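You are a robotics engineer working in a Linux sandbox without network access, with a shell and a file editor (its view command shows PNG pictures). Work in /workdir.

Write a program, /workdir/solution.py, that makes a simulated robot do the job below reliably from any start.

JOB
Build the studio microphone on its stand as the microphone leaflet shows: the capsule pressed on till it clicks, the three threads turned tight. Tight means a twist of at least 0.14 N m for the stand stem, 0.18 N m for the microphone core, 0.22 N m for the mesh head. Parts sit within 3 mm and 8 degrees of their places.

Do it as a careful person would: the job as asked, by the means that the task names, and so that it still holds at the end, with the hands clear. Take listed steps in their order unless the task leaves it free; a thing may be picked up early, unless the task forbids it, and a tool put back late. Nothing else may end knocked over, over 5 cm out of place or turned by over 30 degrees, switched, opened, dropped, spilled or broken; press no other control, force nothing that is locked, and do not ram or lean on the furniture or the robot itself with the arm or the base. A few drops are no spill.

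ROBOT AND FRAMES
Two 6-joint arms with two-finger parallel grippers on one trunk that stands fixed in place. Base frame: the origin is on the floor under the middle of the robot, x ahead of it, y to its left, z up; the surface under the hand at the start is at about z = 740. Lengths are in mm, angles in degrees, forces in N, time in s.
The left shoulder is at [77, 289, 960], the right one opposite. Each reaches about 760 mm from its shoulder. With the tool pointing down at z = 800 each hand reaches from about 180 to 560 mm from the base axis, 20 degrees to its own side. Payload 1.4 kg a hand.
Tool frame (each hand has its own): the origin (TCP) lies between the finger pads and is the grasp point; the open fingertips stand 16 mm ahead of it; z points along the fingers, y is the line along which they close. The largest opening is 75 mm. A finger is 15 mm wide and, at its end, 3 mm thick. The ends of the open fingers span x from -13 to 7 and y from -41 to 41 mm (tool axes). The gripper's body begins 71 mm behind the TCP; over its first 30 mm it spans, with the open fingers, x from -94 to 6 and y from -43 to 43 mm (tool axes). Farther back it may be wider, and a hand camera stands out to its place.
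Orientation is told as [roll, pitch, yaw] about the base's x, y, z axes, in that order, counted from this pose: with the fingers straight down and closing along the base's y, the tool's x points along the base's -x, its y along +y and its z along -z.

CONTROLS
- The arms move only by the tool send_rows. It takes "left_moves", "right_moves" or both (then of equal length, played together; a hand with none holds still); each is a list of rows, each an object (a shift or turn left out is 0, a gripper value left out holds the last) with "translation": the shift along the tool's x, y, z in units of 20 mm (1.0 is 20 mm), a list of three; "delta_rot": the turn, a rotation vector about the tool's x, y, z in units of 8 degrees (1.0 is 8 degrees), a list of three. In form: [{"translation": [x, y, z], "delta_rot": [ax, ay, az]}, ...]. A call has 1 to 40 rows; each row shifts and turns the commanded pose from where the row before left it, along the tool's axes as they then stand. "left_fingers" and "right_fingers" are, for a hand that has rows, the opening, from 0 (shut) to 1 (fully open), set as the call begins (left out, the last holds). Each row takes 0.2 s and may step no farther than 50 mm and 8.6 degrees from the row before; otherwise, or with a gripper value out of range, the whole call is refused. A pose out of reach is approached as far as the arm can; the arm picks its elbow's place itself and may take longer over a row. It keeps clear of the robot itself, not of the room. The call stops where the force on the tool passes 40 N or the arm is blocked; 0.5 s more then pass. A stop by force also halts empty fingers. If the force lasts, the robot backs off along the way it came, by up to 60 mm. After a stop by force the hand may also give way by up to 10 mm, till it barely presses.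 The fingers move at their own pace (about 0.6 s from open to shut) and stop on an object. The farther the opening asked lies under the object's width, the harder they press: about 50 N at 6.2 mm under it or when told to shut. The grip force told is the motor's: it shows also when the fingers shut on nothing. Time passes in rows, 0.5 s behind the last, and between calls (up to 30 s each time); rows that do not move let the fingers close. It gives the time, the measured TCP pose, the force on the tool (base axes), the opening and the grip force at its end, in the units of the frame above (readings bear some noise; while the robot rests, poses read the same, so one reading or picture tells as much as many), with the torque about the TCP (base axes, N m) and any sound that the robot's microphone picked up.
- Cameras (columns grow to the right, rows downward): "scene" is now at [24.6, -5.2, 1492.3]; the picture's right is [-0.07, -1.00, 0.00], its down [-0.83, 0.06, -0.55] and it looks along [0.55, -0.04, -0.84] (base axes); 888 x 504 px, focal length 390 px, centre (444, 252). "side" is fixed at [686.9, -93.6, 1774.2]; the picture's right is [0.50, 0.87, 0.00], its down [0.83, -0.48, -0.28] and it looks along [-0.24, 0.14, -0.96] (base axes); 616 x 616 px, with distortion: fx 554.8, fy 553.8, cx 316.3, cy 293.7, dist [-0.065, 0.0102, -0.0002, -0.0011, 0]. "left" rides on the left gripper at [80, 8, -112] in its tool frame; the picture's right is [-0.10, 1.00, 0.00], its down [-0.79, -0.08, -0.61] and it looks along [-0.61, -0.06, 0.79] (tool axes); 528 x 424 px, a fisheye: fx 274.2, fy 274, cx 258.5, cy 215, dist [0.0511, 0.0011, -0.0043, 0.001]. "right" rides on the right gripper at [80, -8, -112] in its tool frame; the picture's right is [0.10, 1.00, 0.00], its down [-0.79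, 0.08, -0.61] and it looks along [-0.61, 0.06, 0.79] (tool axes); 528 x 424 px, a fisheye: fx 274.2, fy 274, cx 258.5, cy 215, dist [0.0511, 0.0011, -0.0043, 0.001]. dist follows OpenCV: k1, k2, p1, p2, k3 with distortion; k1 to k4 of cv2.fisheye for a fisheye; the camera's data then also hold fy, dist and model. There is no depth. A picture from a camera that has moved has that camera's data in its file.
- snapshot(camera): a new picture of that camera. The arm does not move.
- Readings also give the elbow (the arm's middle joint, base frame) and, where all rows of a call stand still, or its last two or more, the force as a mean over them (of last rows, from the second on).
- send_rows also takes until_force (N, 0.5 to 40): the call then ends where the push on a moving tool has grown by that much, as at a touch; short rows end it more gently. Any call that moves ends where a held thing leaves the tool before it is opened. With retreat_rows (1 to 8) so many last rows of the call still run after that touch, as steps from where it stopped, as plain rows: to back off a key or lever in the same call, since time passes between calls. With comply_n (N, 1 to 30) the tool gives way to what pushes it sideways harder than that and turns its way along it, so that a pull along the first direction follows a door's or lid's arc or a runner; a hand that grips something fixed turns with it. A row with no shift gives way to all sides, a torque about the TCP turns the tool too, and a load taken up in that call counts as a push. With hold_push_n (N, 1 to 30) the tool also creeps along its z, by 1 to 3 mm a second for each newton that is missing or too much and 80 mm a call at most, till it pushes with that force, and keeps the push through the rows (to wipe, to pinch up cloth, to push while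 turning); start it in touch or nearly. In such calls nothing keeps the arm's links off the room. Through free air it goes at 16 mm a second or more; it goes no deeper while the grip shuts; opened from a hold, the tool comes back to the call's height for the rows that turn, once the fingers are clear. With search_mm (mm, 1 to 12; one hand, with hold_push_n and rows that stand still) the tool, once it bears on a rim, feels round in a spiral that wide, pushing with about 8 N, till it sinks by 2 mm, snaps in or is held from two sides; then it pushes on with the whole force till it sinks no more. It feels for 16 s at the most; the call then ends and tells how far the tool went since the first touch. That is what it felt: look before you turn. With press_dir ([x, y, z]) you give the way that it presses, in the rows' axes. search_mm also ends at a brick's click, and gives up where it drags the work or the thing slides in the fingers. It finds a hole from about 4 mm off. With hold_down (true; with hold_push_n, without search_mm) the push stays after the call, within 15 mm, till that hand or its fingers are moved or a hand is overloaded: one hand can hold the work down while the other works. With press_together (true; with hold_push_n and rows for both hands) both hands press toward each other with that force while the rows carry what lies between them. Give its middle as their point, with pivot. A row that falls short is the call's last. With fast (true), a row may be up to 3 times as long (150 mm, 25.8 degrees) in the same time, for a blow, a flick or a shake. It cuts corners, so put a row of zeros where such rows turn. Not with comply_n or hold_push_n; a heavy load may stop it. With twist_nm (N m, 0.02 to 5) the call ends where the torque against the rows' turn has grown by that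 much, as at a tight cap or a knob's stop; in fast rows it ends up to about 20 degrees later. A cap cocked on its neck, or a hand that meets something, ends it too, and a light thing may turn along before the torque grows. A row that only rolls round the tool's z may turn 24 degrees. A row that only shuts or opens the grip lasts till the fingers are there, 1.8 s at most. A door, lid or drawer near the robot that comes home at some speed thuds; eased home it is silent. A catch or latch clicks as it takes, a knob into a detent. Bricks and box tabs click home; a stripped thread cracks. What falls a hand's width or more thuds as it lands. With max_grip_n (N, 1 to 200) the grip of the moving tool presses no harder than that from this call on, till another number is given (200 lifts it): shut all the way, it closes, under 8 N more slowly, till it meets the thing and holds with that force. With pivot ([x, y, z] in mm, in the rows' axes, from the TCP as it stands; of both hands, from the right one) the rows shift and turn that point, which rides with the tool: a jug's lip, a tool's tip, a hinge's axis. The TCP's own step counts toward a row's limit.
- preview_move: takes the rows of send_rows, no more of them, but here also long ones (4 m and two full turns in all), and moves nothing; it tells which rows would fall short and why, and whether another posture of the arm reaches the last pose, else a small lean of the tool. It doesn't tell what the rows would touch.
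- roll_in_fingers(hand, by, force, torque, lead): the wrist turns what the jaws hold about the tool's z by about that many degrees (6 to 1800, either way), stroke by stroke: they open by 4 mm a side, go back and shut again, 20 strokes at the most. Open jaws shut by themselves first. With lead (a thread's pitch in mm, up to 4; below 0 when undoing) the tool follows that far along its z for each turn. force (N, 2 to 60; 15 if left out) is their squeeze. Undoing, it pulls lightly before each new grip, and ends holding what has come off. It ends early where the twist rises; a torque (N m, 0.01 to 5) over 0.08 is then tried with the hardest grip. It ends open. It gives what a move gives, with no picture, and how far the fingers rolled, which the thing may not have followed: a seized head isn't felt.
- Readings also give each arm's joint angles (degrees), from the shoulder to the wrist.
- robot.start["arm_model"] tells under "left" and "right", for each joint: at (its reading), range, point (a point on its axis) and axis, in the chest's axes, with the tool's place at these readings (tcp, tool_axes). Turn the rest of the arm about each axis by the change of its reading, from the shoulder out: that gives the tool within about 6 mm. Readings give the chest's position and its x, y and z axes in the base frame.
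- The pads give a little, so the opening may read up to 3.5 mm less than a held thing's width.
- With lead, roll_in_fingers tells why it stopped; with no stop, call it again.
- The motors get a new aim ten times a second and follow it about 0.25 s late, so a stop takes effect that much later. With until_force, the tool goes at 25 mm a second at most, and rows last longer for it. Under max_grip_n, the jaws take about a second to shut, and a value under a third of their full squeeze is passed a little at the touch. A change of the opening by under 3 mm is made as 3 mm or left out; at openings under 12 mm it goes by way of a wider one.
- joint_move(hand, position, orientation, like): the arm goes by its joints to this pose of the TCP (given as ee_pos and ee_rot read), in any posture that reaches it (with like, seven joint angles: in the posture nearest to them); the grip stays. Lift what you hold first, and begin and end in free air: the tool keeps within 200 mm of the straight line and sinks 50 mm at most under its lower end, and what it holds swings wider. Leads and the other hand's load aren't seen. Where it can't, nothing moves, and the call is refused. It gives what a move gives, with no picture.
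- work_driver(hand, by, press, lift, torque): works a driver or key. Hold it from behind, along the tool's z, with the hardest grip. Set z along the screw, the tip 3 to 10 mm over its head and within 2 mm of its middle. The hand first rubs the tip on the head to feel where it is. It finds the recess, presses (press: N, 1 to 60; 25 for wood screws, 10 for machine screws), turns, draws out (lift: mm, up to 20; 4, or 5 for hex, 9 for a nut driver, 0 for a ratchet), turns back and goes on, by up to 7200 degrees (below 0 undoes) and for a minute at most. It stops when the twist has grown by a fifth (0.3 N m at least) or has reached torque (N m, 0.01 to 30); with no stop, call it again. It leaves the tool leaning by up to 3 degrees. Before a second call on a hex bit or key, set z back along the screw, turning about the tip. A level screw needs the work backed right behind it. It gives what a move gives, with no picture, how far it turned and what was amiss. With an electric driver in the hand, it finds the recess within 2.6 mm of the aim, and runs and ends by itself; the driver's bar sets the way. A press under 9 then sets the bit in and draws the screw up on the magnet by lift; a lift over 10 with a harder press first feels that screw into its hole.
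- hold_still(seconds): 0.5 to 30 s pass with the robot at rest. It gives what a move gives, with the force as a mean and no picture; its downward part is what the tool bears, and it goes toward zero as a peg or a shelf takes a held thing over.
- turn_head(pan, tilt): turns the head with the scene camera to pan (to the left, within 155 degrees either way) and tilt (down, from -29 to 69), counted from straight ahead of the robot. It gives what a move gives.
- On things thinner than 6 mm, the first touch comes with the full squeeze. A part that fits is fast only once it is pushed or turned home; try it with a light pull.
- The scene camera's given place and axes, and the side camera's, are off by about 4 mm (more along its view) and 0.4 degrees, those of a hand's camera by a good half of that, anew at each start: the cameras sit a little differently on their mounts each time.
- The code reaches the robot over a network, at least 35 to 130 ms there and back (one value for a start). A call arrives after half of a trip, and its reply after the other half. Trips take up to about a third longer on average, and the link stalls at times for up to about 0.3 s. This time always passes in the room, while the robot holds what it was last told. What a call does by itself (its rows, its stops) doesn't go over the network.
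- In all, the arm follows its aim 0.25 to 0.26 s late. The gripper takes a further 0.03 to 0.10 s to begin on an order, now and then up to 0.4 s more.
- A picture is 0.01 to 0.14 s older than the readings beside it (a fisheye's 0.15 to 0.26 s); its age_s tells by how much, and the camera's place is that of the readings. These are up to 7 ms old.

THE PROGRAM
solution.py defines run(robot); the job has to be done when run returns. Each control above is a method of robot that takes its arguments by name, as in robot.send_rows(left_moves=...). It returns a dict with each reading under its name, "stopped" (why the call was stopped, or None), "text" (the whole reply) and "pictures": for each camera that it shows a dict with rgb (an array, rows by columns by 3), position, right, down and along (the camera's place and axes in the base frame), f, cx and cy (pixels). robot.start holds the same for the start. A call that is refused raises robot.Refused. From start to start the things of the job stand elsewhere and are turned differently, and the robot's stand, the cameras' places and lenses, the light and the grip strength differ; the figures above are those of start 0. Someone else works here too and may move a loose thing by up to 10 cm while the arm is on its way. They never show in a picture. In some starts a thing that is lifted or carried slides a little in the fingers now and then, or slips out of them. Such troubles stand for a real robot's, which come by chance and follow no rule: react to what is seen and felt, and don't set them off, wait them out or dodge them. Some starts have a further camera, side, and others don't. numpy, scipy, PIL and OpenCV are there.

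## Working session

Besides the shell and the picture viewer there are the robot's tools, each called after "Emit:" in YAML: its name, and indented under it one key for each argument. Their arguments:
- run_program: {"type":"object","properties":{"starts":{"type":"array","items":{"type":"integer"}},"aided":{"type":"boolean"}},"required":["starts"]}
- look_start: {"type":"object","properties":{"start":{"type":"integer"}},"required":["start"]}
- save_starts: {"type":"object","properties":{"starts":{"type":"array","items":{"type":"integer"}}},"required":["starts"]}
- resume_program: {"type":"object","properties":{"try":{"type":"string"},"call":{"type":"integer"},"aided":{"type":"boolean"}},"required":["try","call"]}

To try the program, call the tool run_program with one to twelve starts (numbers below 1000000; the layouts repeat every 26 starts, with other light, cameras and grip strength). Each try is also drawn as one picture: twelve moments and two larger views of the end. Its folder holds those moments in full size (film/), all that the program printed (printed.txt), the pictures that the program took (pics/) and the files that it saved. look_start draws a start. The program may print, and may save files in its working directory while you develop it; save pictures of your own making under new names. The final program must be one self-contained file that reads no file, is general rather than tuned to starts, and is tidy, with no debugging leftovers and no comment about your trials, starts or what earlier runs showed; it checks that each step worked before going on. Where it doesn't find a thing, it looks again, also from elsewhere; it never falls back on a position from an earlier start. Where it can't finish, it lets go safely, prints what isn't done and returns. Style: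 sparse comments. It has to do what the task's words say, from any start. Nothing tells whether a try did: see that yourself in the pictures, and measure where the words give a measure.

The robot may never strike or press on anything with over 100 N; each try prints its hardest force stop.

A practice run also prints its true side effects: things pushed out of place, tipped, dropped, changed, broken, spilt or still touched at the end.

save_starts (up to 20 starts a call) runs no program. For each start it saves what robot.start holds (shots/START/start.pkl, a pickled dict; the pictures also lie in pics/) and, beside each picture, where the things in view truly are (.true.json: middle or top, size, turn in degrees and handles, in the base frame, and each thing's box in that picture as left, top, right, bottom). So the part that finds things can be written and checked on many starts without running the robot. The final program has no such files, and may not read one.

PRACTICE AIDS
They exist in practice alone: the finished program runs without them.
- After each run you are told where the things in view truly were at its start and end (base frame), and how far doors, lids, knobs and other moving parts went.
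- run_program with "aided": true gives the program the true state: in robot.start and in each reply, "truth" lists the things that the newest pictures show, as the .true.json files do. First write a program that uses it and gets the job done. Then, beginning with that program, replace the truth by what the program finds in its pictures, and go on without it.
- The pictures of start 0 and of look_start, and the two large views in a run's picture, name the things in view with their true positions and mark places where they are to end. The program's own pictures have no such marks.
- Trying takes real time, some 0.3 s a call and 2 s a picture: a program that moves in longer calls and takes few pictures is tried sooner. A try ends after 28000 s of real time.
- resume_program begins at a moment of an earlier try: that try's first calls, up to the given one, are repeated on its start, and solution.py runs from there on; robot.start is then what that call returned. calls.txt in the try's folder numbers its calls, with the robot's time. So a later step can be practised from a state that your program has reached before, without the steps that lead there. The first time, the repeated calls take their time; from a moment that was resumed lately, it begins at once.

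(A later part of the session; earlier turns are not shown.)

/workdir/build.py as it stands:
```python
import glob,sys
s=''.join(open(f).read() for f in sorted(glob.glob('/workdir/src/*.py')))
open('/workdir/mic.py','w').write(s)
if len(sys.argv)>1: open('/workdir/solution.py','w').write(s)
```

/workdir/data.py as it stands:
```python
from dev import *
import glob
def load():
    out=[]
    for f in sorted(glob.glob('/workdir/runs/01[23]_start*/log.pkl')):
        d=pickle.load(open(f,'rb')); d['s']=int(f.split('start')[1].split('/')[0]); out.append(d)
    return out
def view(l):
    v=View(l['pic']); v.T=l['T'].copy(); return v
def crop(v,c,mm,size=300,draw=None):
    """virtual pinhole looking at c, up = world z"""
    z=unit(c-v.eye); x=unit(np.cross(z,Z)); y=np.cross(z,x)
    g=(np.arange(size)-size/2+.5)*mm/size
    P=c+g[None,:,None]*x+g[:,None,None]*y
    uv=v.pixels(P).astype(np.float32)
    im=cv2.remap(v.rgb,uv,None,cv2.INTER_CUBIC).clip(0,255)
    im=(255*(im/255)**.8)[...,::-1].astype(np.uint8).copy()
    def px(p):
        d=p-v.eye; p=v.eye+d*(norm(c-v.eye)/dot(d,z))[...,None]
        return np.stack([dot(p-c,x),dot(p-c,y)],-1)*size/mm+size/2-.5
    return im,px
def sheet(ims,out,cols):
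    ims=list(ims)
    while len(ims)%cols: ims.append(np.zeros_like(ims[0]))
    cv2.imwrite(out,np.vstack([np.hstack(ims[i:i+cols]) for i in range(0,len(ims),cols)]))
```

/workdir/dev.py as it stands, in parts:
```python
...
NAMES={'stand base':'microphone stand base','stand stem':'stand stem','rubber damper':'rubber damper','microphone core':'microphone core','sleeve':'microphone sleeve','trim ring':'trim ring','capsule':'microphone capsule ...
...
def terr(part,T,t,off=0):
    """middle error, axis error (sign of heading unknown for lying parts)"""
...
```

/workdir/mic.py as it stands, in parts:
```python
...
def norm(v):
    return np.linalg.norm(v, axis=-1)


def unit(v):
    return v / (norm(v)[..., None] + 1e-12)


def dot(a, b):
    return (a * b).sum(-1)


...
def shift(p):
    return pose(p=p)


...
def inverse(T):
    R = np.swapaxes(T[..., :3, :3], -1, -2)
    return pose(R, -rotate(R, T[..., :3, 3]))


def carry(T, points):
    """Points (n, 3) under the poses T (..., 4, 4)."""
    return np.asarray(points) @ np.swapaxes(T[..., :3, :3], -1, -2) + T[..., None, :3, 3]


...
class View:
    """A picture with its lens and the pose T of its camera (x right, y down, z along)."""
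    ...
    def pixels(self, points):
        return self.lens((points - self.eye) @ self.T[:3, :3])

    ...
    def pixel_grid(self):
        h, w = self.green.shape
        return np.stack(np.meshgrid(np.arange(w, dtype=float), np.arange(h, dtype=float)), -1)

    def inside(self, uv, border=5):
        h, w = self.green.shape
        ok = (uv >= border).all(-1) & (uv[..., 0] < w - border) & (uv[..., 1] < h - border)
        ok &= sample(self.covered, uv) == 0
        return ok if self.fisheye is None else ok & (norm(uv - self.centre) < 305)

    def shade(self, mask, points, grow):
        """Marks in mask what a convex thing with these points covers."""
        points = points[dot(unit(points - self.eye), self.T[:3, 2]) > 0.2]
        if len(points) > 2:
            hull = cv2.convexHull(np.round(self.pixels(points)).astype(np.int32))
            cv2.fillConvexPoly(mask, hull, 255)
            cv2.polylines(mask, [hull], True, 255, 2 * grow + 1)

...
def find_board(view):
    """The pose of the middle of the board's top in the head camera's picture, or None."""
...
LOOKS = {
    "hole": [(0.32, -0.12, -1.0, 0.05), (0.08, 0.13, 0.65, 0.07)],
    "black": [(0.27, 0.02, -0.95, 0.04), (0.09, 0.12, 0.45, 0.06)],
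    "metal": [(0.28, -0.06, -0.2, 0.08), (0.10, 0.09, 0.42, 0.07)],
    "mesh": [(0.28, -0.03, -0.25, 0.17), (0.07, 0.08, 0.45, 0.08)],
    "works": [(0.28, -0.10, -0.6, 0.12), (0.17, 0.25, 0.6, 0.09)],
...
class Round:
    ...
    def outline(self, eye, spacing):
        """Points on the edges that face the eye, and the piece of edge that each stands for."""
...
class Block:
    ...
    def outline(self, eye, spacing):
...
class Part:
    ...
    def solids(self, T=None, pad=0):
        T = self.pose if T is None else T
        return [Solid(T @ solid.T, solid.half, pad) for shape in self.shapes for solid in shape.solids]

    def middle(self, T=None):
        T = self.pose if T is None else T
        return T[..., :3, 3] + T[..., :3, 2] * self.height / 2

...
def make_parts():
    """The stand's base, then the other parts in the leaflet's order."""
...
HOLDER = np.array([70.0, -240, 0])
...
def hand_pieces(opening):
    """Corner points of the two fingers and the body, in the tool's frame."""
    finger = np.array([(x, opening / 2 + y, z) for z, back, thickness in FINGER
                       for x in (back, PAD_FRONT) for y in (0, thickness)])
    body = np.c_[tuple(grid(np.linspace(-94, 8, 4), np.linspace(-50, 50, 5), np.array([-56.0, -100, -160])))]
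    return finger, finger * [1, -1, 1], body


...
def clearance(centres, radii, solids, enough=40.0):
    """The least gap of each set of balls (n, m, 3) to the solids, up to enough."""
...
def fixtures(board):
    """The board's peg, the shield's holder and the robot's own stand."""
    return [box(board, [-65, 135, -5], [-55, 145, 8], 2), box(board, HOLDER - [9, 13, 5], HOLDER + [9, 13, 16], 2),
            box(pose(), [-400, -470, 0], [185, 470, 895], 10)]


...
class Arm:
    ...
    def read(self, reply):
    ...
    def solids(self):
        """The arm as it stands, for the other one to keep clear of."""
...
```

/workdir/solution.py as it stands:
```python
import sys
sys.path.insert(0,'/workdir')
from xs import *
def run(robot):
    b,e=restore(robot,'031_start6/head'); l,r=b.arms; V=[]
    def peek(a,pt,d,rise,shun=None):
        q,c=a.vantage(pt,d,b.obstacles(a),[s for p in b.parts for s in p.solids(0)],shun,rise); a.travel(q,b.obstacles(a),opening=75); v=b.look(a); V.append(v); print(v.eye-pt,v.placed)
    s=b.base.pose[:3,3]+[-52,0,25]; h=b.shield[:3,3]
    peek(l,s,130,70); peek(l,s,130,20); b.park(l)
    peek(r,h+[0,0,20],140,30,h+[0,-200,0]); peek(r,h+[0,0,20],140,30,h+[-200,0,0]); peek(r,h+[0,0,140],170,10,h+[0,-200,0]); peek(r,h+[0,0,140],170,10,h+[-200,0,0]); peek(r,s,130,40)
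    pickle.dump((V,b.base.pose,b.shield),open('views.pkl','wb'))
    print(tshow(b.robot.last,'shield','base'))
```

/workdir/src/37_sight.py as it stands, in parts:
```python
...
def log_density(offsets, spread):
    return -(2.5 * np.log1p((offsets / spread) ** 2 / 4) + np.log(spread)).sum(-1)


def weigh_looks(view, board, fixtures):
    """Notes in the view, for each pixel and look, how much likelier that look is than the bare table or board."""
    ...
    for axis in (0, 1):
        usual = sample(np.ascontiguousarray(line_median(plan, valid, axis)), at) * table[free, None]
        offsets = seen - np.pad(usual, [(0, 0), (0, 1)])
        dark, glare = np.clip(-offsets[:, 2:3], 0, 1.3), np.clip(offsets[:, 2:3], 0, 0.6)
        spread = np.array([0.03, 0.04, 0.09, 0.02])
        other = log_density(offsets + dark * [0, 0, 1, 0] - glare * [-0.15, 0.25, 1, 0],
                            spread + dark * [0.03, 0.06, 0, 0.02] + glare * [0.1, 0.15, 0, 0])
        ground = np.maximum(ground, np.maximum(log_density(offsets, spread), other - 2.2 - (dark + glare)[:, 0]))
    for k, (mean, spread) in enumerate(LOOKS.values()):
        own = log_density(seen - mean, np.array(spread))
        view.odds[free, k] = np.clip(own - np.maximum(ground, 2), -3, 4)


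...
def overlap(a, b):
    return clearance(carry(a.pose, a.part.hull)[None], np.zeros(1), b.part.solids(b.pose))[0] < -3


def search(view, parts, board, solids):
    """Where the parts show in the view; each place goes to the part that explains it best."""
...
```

View /workdir/pics/a.png

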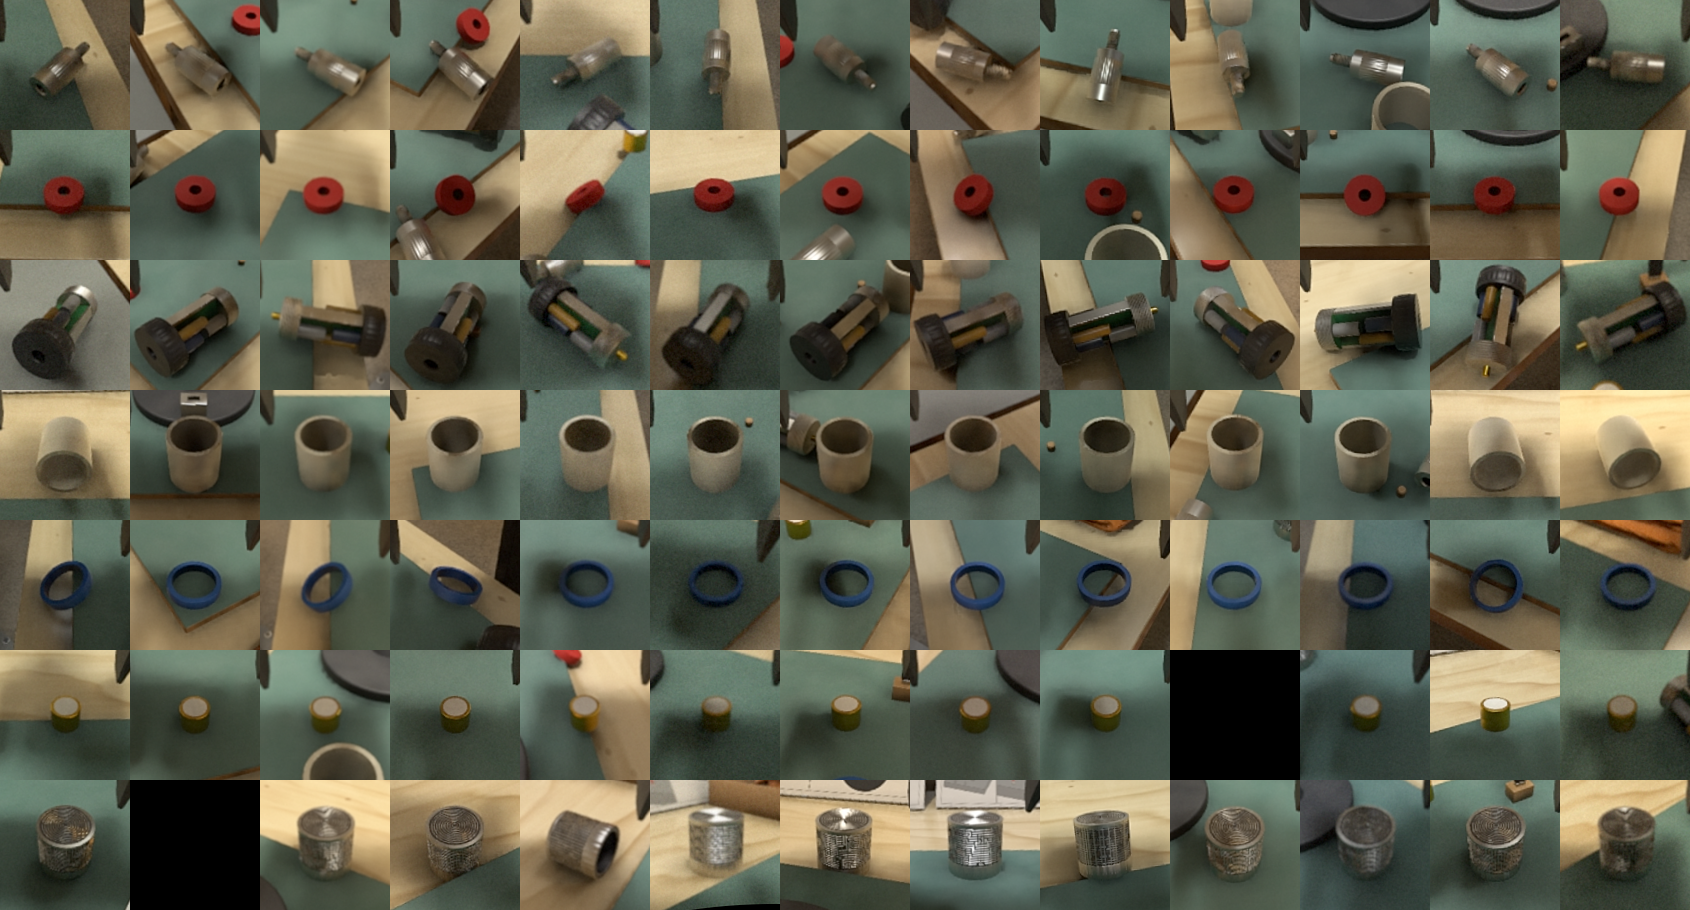

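```bash
cd /workdir; python3 - <<'EOF'
s=open('src/37_sight.py').read()
s=s.replace('''    for k, (mean, spread) in enumerate(LOOKS.values()):
        own = log_density(seen - mean, np.array(spread))
        view.odds[free, k] = np.clip(own - np.maximum(ground, 2), -3, 4)
''','''    own = np.stack([log_density(seen - mean, np.array(spread)) for mean, spread in LOOKS.values()], -1)
    view.odds[free] = np.maximum(own - np.maximum(np.maximum(ground, 2), own.max(-1) - 4)[:, None], -3)
''')
s=s.replace('''    return clearance(carry(a.pose, a.part.hull)[None], np.zeros(1), b.part.solids(b.pose))[0] < -3
''','''    core = a.part.middle(a.pose) + 0.75 * (carry(a.pose, a.part.hull) - a.part.middle(a.pose))
    return clearance(core[None], np.zeros(1), b.part.solids(b.pose))[0] < -1
''')
open('src/37_sight.py','w').write(s)
EOF
python3 build.py; cat > t30.py <<'EOF'
import os
os.environ['OMP_NUM_THREADS']=os.environ['OPENBLAS_NUM_THREADS']='1'
from data import *
import multiprocessing as mp
cv2.setNumThreads(1)
D=load()
def statics(board,parts):
    base=parts[0]; base.pose=board@shift([10,0,0]); sh=parts[-1]; sh.pose=board@shift(HOLDER+[0,0,1])
    return fixtures(board)[:2]+base.solids()+sh.solids()
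def prep(d,l):
    parts=make_parts()
    if l['cam']=='scene': v=View(l['pic']); board=find_board(v)
    else:
        v=view(l); board=d['board']
        for piece in hand_pieces(l['opening']): v.shade(v.covered,carry(l['tool'],piece),2)
    S=statics(board,parts); weigh_looks(v,board,S)
    return v,board,parts,S
def one(a):
    i,j=a; d=D[i]; l=d['log'][j]; v,board,parts,S=prep(d,l)
    t=time.time(); F=search(v,parts[1:-1],board,S); out=[]
    for p in parts[1:-1]:
        tr=l['truth'][NAMES[p.name]]; c=np.array(tr['centre'])+d['off']; f=[f for f in F if f.part is p]
        vis=bool(v.inside(v.pixels(c[None]),12)[0] and dot(unit(c-v.eye),v.T[:3,2])>.3)
        r=dict(s=d['s'],i=i,j=j,name=p.name,what=l.get('what','head'),vis=vis,dist=norm(c-v.eye),f=None,t=time.time()-t)
        if f:
            f=f[0]; e,a=terr(p,f.pose,tr,d['off']); r.update(f=tuple(f[2:]),e=e,a=a,pose=f.pose)
        out.append(r)
    return out
def show(r):
    print('s%d/%d'%(r['s'],r['j']),r['what'][:8],'|',r['name'],'d%.0f'%r['dist'],*(['missing'] if r['f'] is None else [r['e'],'%.0f'%r['a'],'sc %.0f col %.2f edge %.2f seen %.2f halo %.2f'%r['f'][:5]]))
if __name__=='__main__':
    mode=sys.argv[1]
    J=[(i,j) for i,d in enumerate(D) for j,l in enumerate(d['log']) if mode=='all' or (mode=='head')==(j==0) and (mode!='close' or l.get('what')!='survey')]
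    with mp.Pool(2) as P: R=sum(P.map(one,J,1),[])
    pickle.dump(R,open('det_%s.pkl'%mode,'wb'))
    for r in R:
        if r['what']=='head' and (r['f'] is None or norm(r['e'][:2])>8): show(r)
        if r['what']==r['name'] and (r['f'] is None or norm(r['e'])>3 or r['a']>8): show(r)
    print(np.mean([r['t'] for r in R]))
EOF
python3 t30.py head; time python3 t30.py close
```

```text
s0/0 head | stand stem d797 missing
s0/0 head | sleeve d967 missing
s3/0 head | stand stem d960 [-11.3  -7.1  20.9] 79 sc 3392 col 1.95 edge 0.08 seen 1.00 halo 0.11
s11/0 head | stand stem d814 missing
s21/0 head | stand stem d874 missing
s4/0 head | mesh head d857 [ 8.1 -0.4 -0.5] 0 sc 11867 col 3.08 edge 0.15 seen 1.00 halo 0.00
s41/0 head | stand stem d881 missing
s5/0 head | sleeve d962 [-15.1  -3.9   7.8] 20 sc 4618 col 0.45 edge 0.14 seen 1.00 halo 0.00
1.832282624401889
s0/4 stand st | stand stem d173 [ 110.4 -352.6    0.4] 18 sc 3854 col 2.39 edge 0.10 seen 1.00 halo 0.28
s0/6 rubber d | rubber damper d171 [-0.5  4.3  5.9] 25 sc 5439 col 1.88 edge 0.31 seen 1.00 halo 0.00
s0/8 micropho | microphone core d170 missing
s0/9 sleeve | sleeve d227 missing
s0/10 sleeve | sleeve d171 [-245.7 -372.3   14. ] 90 sc 5809 col 1.08 edge 0.15 seen 0.99 halo 0.01
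s0/14 trim rin | trim ring d172 missing
s0/18 mesh hea | mesh head d214 [-21.   -0.8  -0.5] 0 sc 6720 col 2.33 edge 0.11 seen 0.86 halo 0.07
s3/3 stand st | stand stem d230 [ -77.6 -444.    12.2] 9 sc 3295 col 2.42 edge 0.08 seen 1.00 halo 0.28
s3/4 stand st | stand stem d173 missing
s3/7 micropho | microphone core d227 [ 0.2 -0.3  0. ] 13 sc 10558 col 1.77 edge 0.19 seen 1.00 halo 0.02
s3/8 micropho | microphone core d171 [-0.   1.   0.4] 13 sc 5353 col 0.34 edge 0.16 seen 0.95 halo 0.10
s1/4 stand st | stand stem d172 [-13.5  -5.8   9.8] 24 sc 1816 col 1.61 edge 0.02 seen 1.00 halo 0.02
s1/5 rubber d | rubber damper d232 [-4.9 -0.   6.2] 27 sc 6214 col 2.34 edge 0.33 seen 1.00 halo 0.00
s1/6 rubber d | rubber damper d171 [-5.1  5.7  8.2] 39 sc 4076 col 1.32 edge 0.23 seen 1.00 halo 0.01
s1/7 micropho | microphone core d229 missing
s1/8 micropho | microphone core d174 missing
s1/15 trim rin | trim ring d227 [ 1.3 -2.9  1.2] 2 sc 7871 col 2.76 edge 0.30 seen 1.00 halo 0.00
s1/16 trim rin | trim ring d173 missing
s1/17 mesh hea | mesh head d233 [ 0.8 -0.1  0.7] 179 sc 3077 col 0.34 edge 0.08 seen 1.00 halo 0.00
s1/18 mesh hea | mesh head d172 missing
s11/3 stand st | stand stem d227 missing
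s11/4 rubber d | rubber damper d230 [-2.3  2.2  4.3] 9 sc 5690 col 0.60 edge 0.42 seen 1.00 halo 0.00
s11/5 rubber d | rubber damper d172 [-0.4  0.2  0.3] 14 sc 5066 col 1.51 edge 0.28 seen 1.00 halo 0.00
s11/6 micropho | microphone core d229 [0.1 1.4 0.2] 19 sc 10076 col 2.01 edge 0.16 seen 1.00 halo 0.09
s11/7 micropho | microphone core d171 [0.3 0.1 0.2] 18 sc 7974 col 1.31 edge 0.17 seen 0.99 halo 0.03
s11/15 capsule | capsule d209 [-27.5 -39.1  -0.2] 0 sc 6364 col 2.33 edge 0.39 seen 1.00 halo 0.19
s13/4 stand st | stand stem d174 [  91.  -513.6  -11.9] 82 sc 1877 col 0.95 edge 0.05 seen 1.00 halo 0.04
s13/6 rubber d | rubber damper d171 [11.1  2.1 -9. ] 38 sc 357 col -0.59 edge 0.08 seen 1.00 halo 0.15
s13/7 micropho | microphone core d228 [-1.2  0.7  1. ] 34 sc 6631 col 1.29 edge 0.10 seen 0.99 halo 0.07
s13/8 micropho | microphone core d174 [-1.3 -0.3  0.7] 32 sc 6422 col 1.66 edge 0.06 seen 1.00 halo 0.00
s13/16 capsule | capsule d171 [-2.9  2.   3. ] 94 sc 1149 col -0.22 edge 0.17 seen 1.00 halo 0.00
s13/17 mesh hea | mesh head d231 missing
s13/18 mesh hea | mesh head d174 missing
s14/3 stand st | stand stem d226 missing
s14/4 stand st | stand stem d172 [-2.7  1.   1.9] 5 sc 5673 col 1.80 edge 0.24 seen 1.00 halo 0.05
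s14/11 micropho | microphone core d234 [-0.5 -0.2  0.2] 57 sc 5848 col 0.76 edge 0.13 seen 1.00 halo 0.05
s14/12 micropho | microphone core d174 [-0.1  0.1  1. ] 59 sc 7061 col 1.29 edge 0.14 seen 1.00 halo 0.06
s14/17 mesh hea | mesh head d231 missing
s18/14 trim rin | trim ring d217 [ 19.3 -20.8   0.5] 0 sc 8857 col 3.38 edge 0.32 seen 1.00 halo 0.00
s18/17 mesh hea | mesh head d232 [ 2.7  1.5 -0.2] 1 sc 6062 col 0.88 edge 0.16 seen 1.00 halo 0.06
s18/18 mesh hea | mesh head d170 [16.5 20.9 -0.5] 180 sc 4107 col 1.71 edge 0.03 seen 1.00 halo 0.06
s2/3 stand st | stand stem d225 missing
s2/4 stand st | stand stem d171 [101.3 -66.6  13.7] 84 sc 1842 col 1.95 edge 0.13 seen 0.34 halo 0.41
s2/8 micropho | microphone core d173 [-4.1  6.3  1.1] 10 sc 2225 col 0.44 edge 0.05 seen 0.94 halo 0.09
s2/15 trim rin | trim ring d229 [ 1.6 -4.   6.9] 26 sc 5235 col 1.20 edge 0.20 seen 1.00 halo 0.00
s2/16 trim rin | trim ring d173 missing
s2/17 mesh hea | mesh head d230 [15.3  1.6 -0.3] 91 sc 4394 col 1.30 edge 0.11 seen 1.00 halo 0.02
s20/3 stand st | stand stem d227 missing
s20/4 stand st | stand stem d172 missing
s20/11 micropho | microphone core d232 [ 28.7 252.4  25.5] 83 sc 184 col 1.77 edge -0.08 seen 0.15 halo 0.22
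s20/12 micropho | microphone core d172 [58.3  3.5  2.7] 84 sc 1759 col 1.10 edge -0.02 seen 0.99 halo 0.10
s20/13 trim rin | trim ring d234 [0.6 1.4 4.5] 26 sc 4586 col 1.12 edge 0.19 seen 1.00 halo 0.00
s20/18 mesh hea | mesh head d172 [20.3  1.6 -5.6] 72 sc 4684 col 1.67 edge 0.10 seen 1.00 halo 0.06
s21/3 stand st | stand stem d229 [141.9 -37.2   0.1] 71 sc 3580 col 2.12 edge 0.11 seen 1.00 halo 0.30
s21/5 micropho | microphone core d232 [-0.5  0.1  0.4] 48 sc 8399 col 0.98 edge 0.19 seen 1.00 halo 0.01
s21/6 micropho | microphone core d173 [-0.1  0.4  0.5] 47 sc 7587 col 1.41 edge 0.14 seen 1.00 halo 0.08
s4/6 rubber d | rubber damper d171 [-0.6  0.6  1.2] 13 sc 3649 col 1.19 edge 0.23 seen 1.00 halo 0.00
s4/7 micropho | microphone core d231 [-1.1  1.4  0.1] 40 sc 5382 col -0.00 edge 0.20 seen 1.00 halo 0.04
s4/8 micropho | microphone core d172 [-1.5  1.6  0. ] 40 sc 9284 col 1.24 edge 0.21 seen 1.00 halo 0.00
s4/13 trim rin | trim ring d230 [ 0.3 -5.9  9.2] 26 sc 3417 col 0.53 edge 0.14 seen 1.00 halo 0.00
s4/14 trim rin | trim ring d173 missing
s41/6 rubber d | rubber damper d172 [-0.3  4.4  6.3] 28 sc 4539 col 1.23 edge 0.28 seen 1.00 halo 0.06
s41/7 micropho | microphone core d231 [  3.7 -11.4  31.5] 65 sc 2922 col 1.56 edge 0.05 seen 1.00 halo 0.05
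s41/8 micropho | microphone core d169 [0.  0.7 0.5] 28 sc 4020 col 0.22 edge 0.14 seen 1.00 halo 0.03
s41/9 sleeve | sleeve d231 missing
s41/10 sleeve | sleeve d169 missing
s5/3 rubber d | rubber damper d227 [4.6 2.  0. ] 1 sc 7327 col 2.25 edge 0.44 seen 1.00 halo 0.00
s5/4 rubber d | rubber damper d171 [2.9 2.4 0.6] 2 sc 5143 col 0.72 edge 0.36 seen 1.00 halo 0.00
s5/5 sleeve | sleeve d235 missing
s5/6 sleeve | sleeve d171 [-158.7 -203.1   15. ] 90 sc 4003 col 0.45 edge 0.21 seen 0.71 halo 0.06
s5/9 stand st | stand stem d229 [-1.7  1.6  2.1] 4 sc 4368 col 2.16 edge 0.17 seen 1.00 halo 0.16
s5/11 micropho | microphone core d233 [-0.7 -1.1  0.1] 69 sc 8058 col 1.26 edge 0.14 seen 1.00 halo 0.05
s5/12 micropho | microphone core d169 [-1.5 -1.5  0.3] 70 sc 4480 col 0.33 edge 0.14 seen 1.00 halo 0.20
s5/14 trim rin | trim ring d174 [-3.2  1.7  0.5] 0 sc 7366 col 3.15 edge 0.26 seen 1.00 halo 0.16
s5/16 capsule | capsule d170 [-0.7  0.5 -0.2] 180 sc 3299 col 0.93 edge 0.28 seen 1.00 halo 0.17
s5/17 mesh hea | mesh head d232 missing
s5/18 mesh hea | mesh head d173 [ 0.5 -1.1  2.2] 174 sc 5895 col 1.66 edge 0.09 seen 1.00 halo 0.03
1.5998983445817418
real	2m38.021s
user	5m5.639s
sys	0m6.623s
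```

```bash
cd /workdir; cat > t32.py <<'EOF'
from t30 import *
ims=[]
S={d['s']:d for d in D}
R=pickle.load(open('det_close.pkl','rb'))
for a in sys.argv[1:]:
    s,j=map(int,a.split('/')); d=S[s]; l=d['log'][j]; v,board,parts,St=prep(d,l)
    p=[p for p in parts if p.name==l['what']][0]; c=np.array(l['truth'][NAMES[p.name]]['centre'])+d['off']
    im,px=crop(v,c,150,220)
    for r in R:
        if r['s']==s and r['j']==j and r['f']:
            q=[q for q in parts if q.name==r['name']][0]
            for u in px(carry(r['pose'],q.outline(carry(inverse(r['pose']),[v.eye])[0],3)[0])): cv2.circle(im,tuple(u.round().astype(int)),0,(255,0,255) if q is p else (0,255,255),-1)
    cv2.putText(im,a,(3,12),0,.45,(255,255,255))
    own=v.odds[...,np.unique(p.skin[2])].max(-1); al=v.odds.max(-1)
    v.rgb=np.dstack([own*30+120,al*30+120,al*30+120]).astype(np.float32)
    ims.append(np.vstack([im,crop(v,c,150,220)[0]]))
sheet(ims,'pics/a.png',7)
EOF
python3 t32.py 0/4 0/6 0/8 0/9 0/14 0/18 3/3 1/7 1/16 1/18 11/3 13/17 14/3 2/3
```

```text
(no output)
```

View /workdir/pics/a.png

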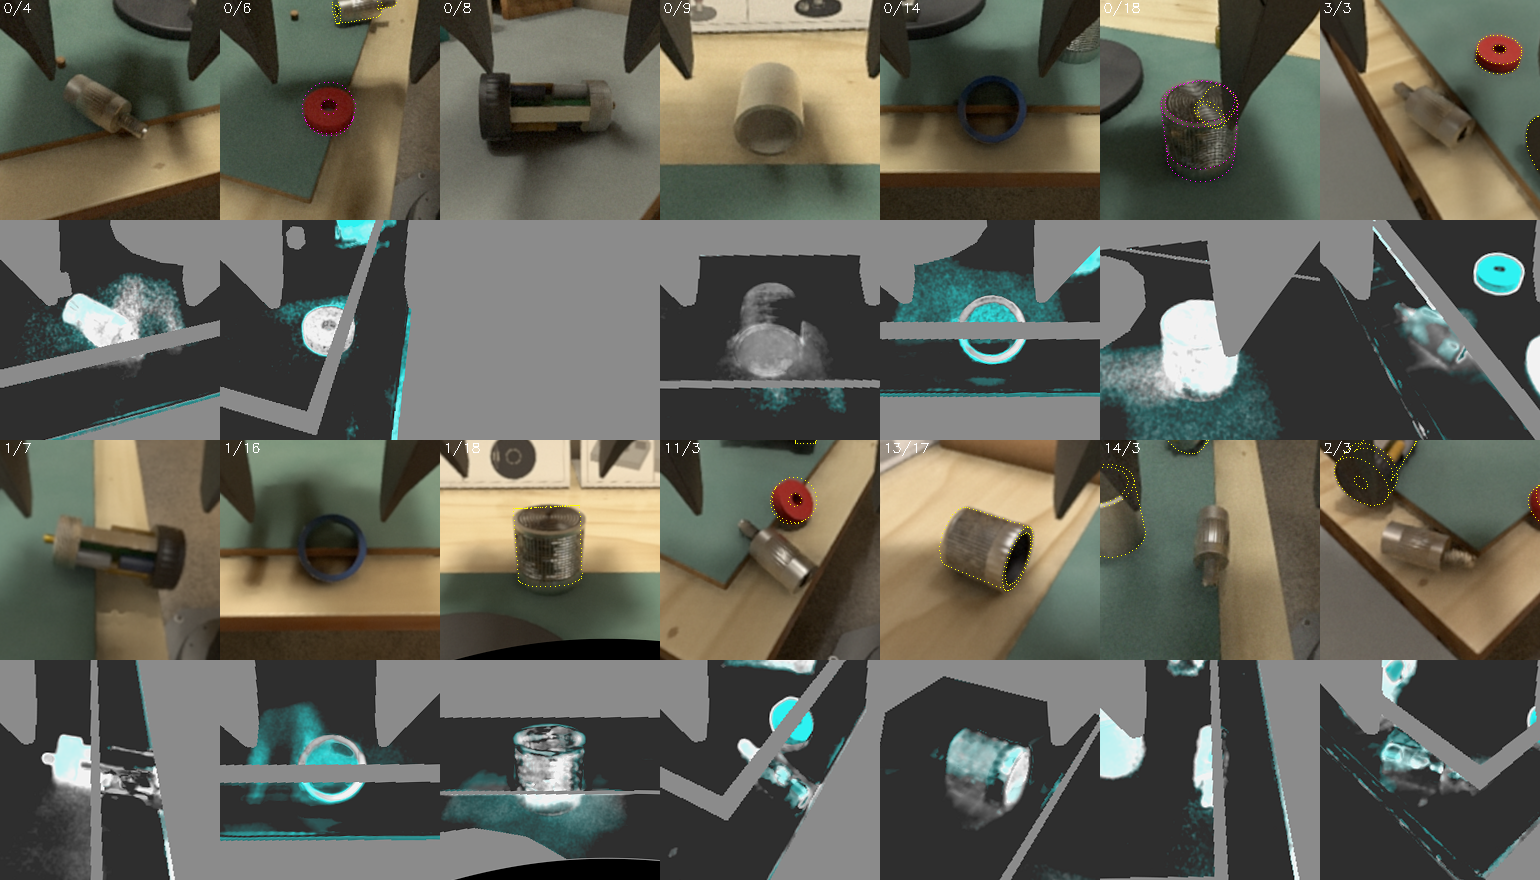

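```bash
cd /workdir; for d in runs/013_start*; do echo $d $(stat -c %y $d/solution.py | cut -c12-19) $(stat -c %y $d/calls.txt | cut -c12-19) $(ls -t $d/pics | tail -1 | xargs -I{} stat -c %y $d/pics/{} | cut -c12-19) $(wc -l < $d/calls.txt) $(ls $d/pics/*.png | wc -l); done; for d in runs/028* runs/031*; do echo $d $(stat -c %y $d/solution.py | cut -c12-19) $(stat -c %y $d/calls.txt | cut -c12-19) $(ls -t $d/pics | tail -1 | xargs -I{} stat -c %y $d/pics/{} | cut -c12-19) $(wc -l < $d/calls.txt) $(ls $d/pics/*.png | wc -l); done; tail -3 runs/031*/calls.txt; nproc; free -g
```

```text
runs/013_start1 19:20:29 00:00:00 00:00:00 42 23
runs/013_start11 19:19:58 00:00:00 00:00:00 41 22
runs/013_start13 19:20:58 00:00:00 00:00:00 42 23
runs/013_start14 19:20:00 00:00:00 00:00:00 40 22
runs/013_start18 19:21:03 00:00:00 00:00:00 42 23
runs/013_start2 19:20:00 00:00:00 00:00:00 40 22
runs/013_start20 19:21:04 00:00:00 00:00:00 42 23
runs/013_start21 19:21:04 00:00:00 00:00:00 38 21
runs/013_start25 19:20:28 00:00:00 00:00:00 41 23
runs/013_start4 19:19:59 00:00:00 00:00:00 42 23
runs/013_start41 19:20:30 00:00:00 00:00:00 40 22
runs/013_start5 19:20:27 00:00:00 00:00:00 42 23
runs/028_start6 20:33:57 00:00:00 00:00:00 525 21
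runs/031_start6 20:54:06 00:00:00 00:00:00 775 15
773 1171.7 s send_rows
774 1175.5 s send_rows
775 1176.3 s joint_move
2
               total        used        free      shared  buff/cache   available
Mem:               3           0           3           0           0           3
Swap:              0           0           0
```

```bash
cd /workdir; cat > t33.py <<'EOF'
from t30 import *
def edges(v,k=2.0,sig=0.9,wide=2.5):
    im=cv2.GaussianBlur(np.log(v.rgb+25),(0,0),sig)
    im=2.0*im-1.3*im.mean(-1,keepdims=True)
    gx,gy=np.gradient(im,axis=1),np.gradient(im,axis=0)
    xx,yy,xy=dot(gx,gx),dot(gy,gy),dot(gx,gy)
    e=xx+yy; N=cv2.GaussianBlur(e,(0,0),wide)+k*np.median(e[v.inside(v.pixel_grid())])
    return np.dstack([xx-yy,2*xy])/N[...,None]
if __name__=='__main__':
  ims=[]
  S={d['s']:d for d in D}
  for a in sys.argv[1:]:
    s,j,*n=a.split('/'); d=S[int(s)]; l=d['log'][int(j)]; v,board,parts,St=prep(d,l)
    p=parts[int(n[0])] if n else [p for p in parts if p.name==l['what']][0]; c=np.array(l['truth'][NAMES[p.name]]['centre'])+d['off']
    im,px=crop(v,c,150,220); cv2.putText(im,a,(3,12),0,.45,(255,255,255))
    E=edges(v); hsv=np.dstack([(np.degrees(np.arctan2(E[...,1],E[...,0]))%360)/2,0*E[...,0]+200,np.clip(norm(E)*120,0,255)]).astype(np.uint8)
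    v.rgb=cv2.cvtColor(hsv,cv2.COLOR_HSV2RGB).astype(np.float32)
    ims.append(np.vstack([im,crop(v,c,150,220)[0]]))
  sheet(ims,'pics/a.png',7)
EOF
python3 t33.py 0/4 0/0/4 0/0/1 0/9 0/14 0/18 3/3 1/7 3/0/1 1/18 11/3 13/17 14/3 2/3
```

```text
(no output)
```

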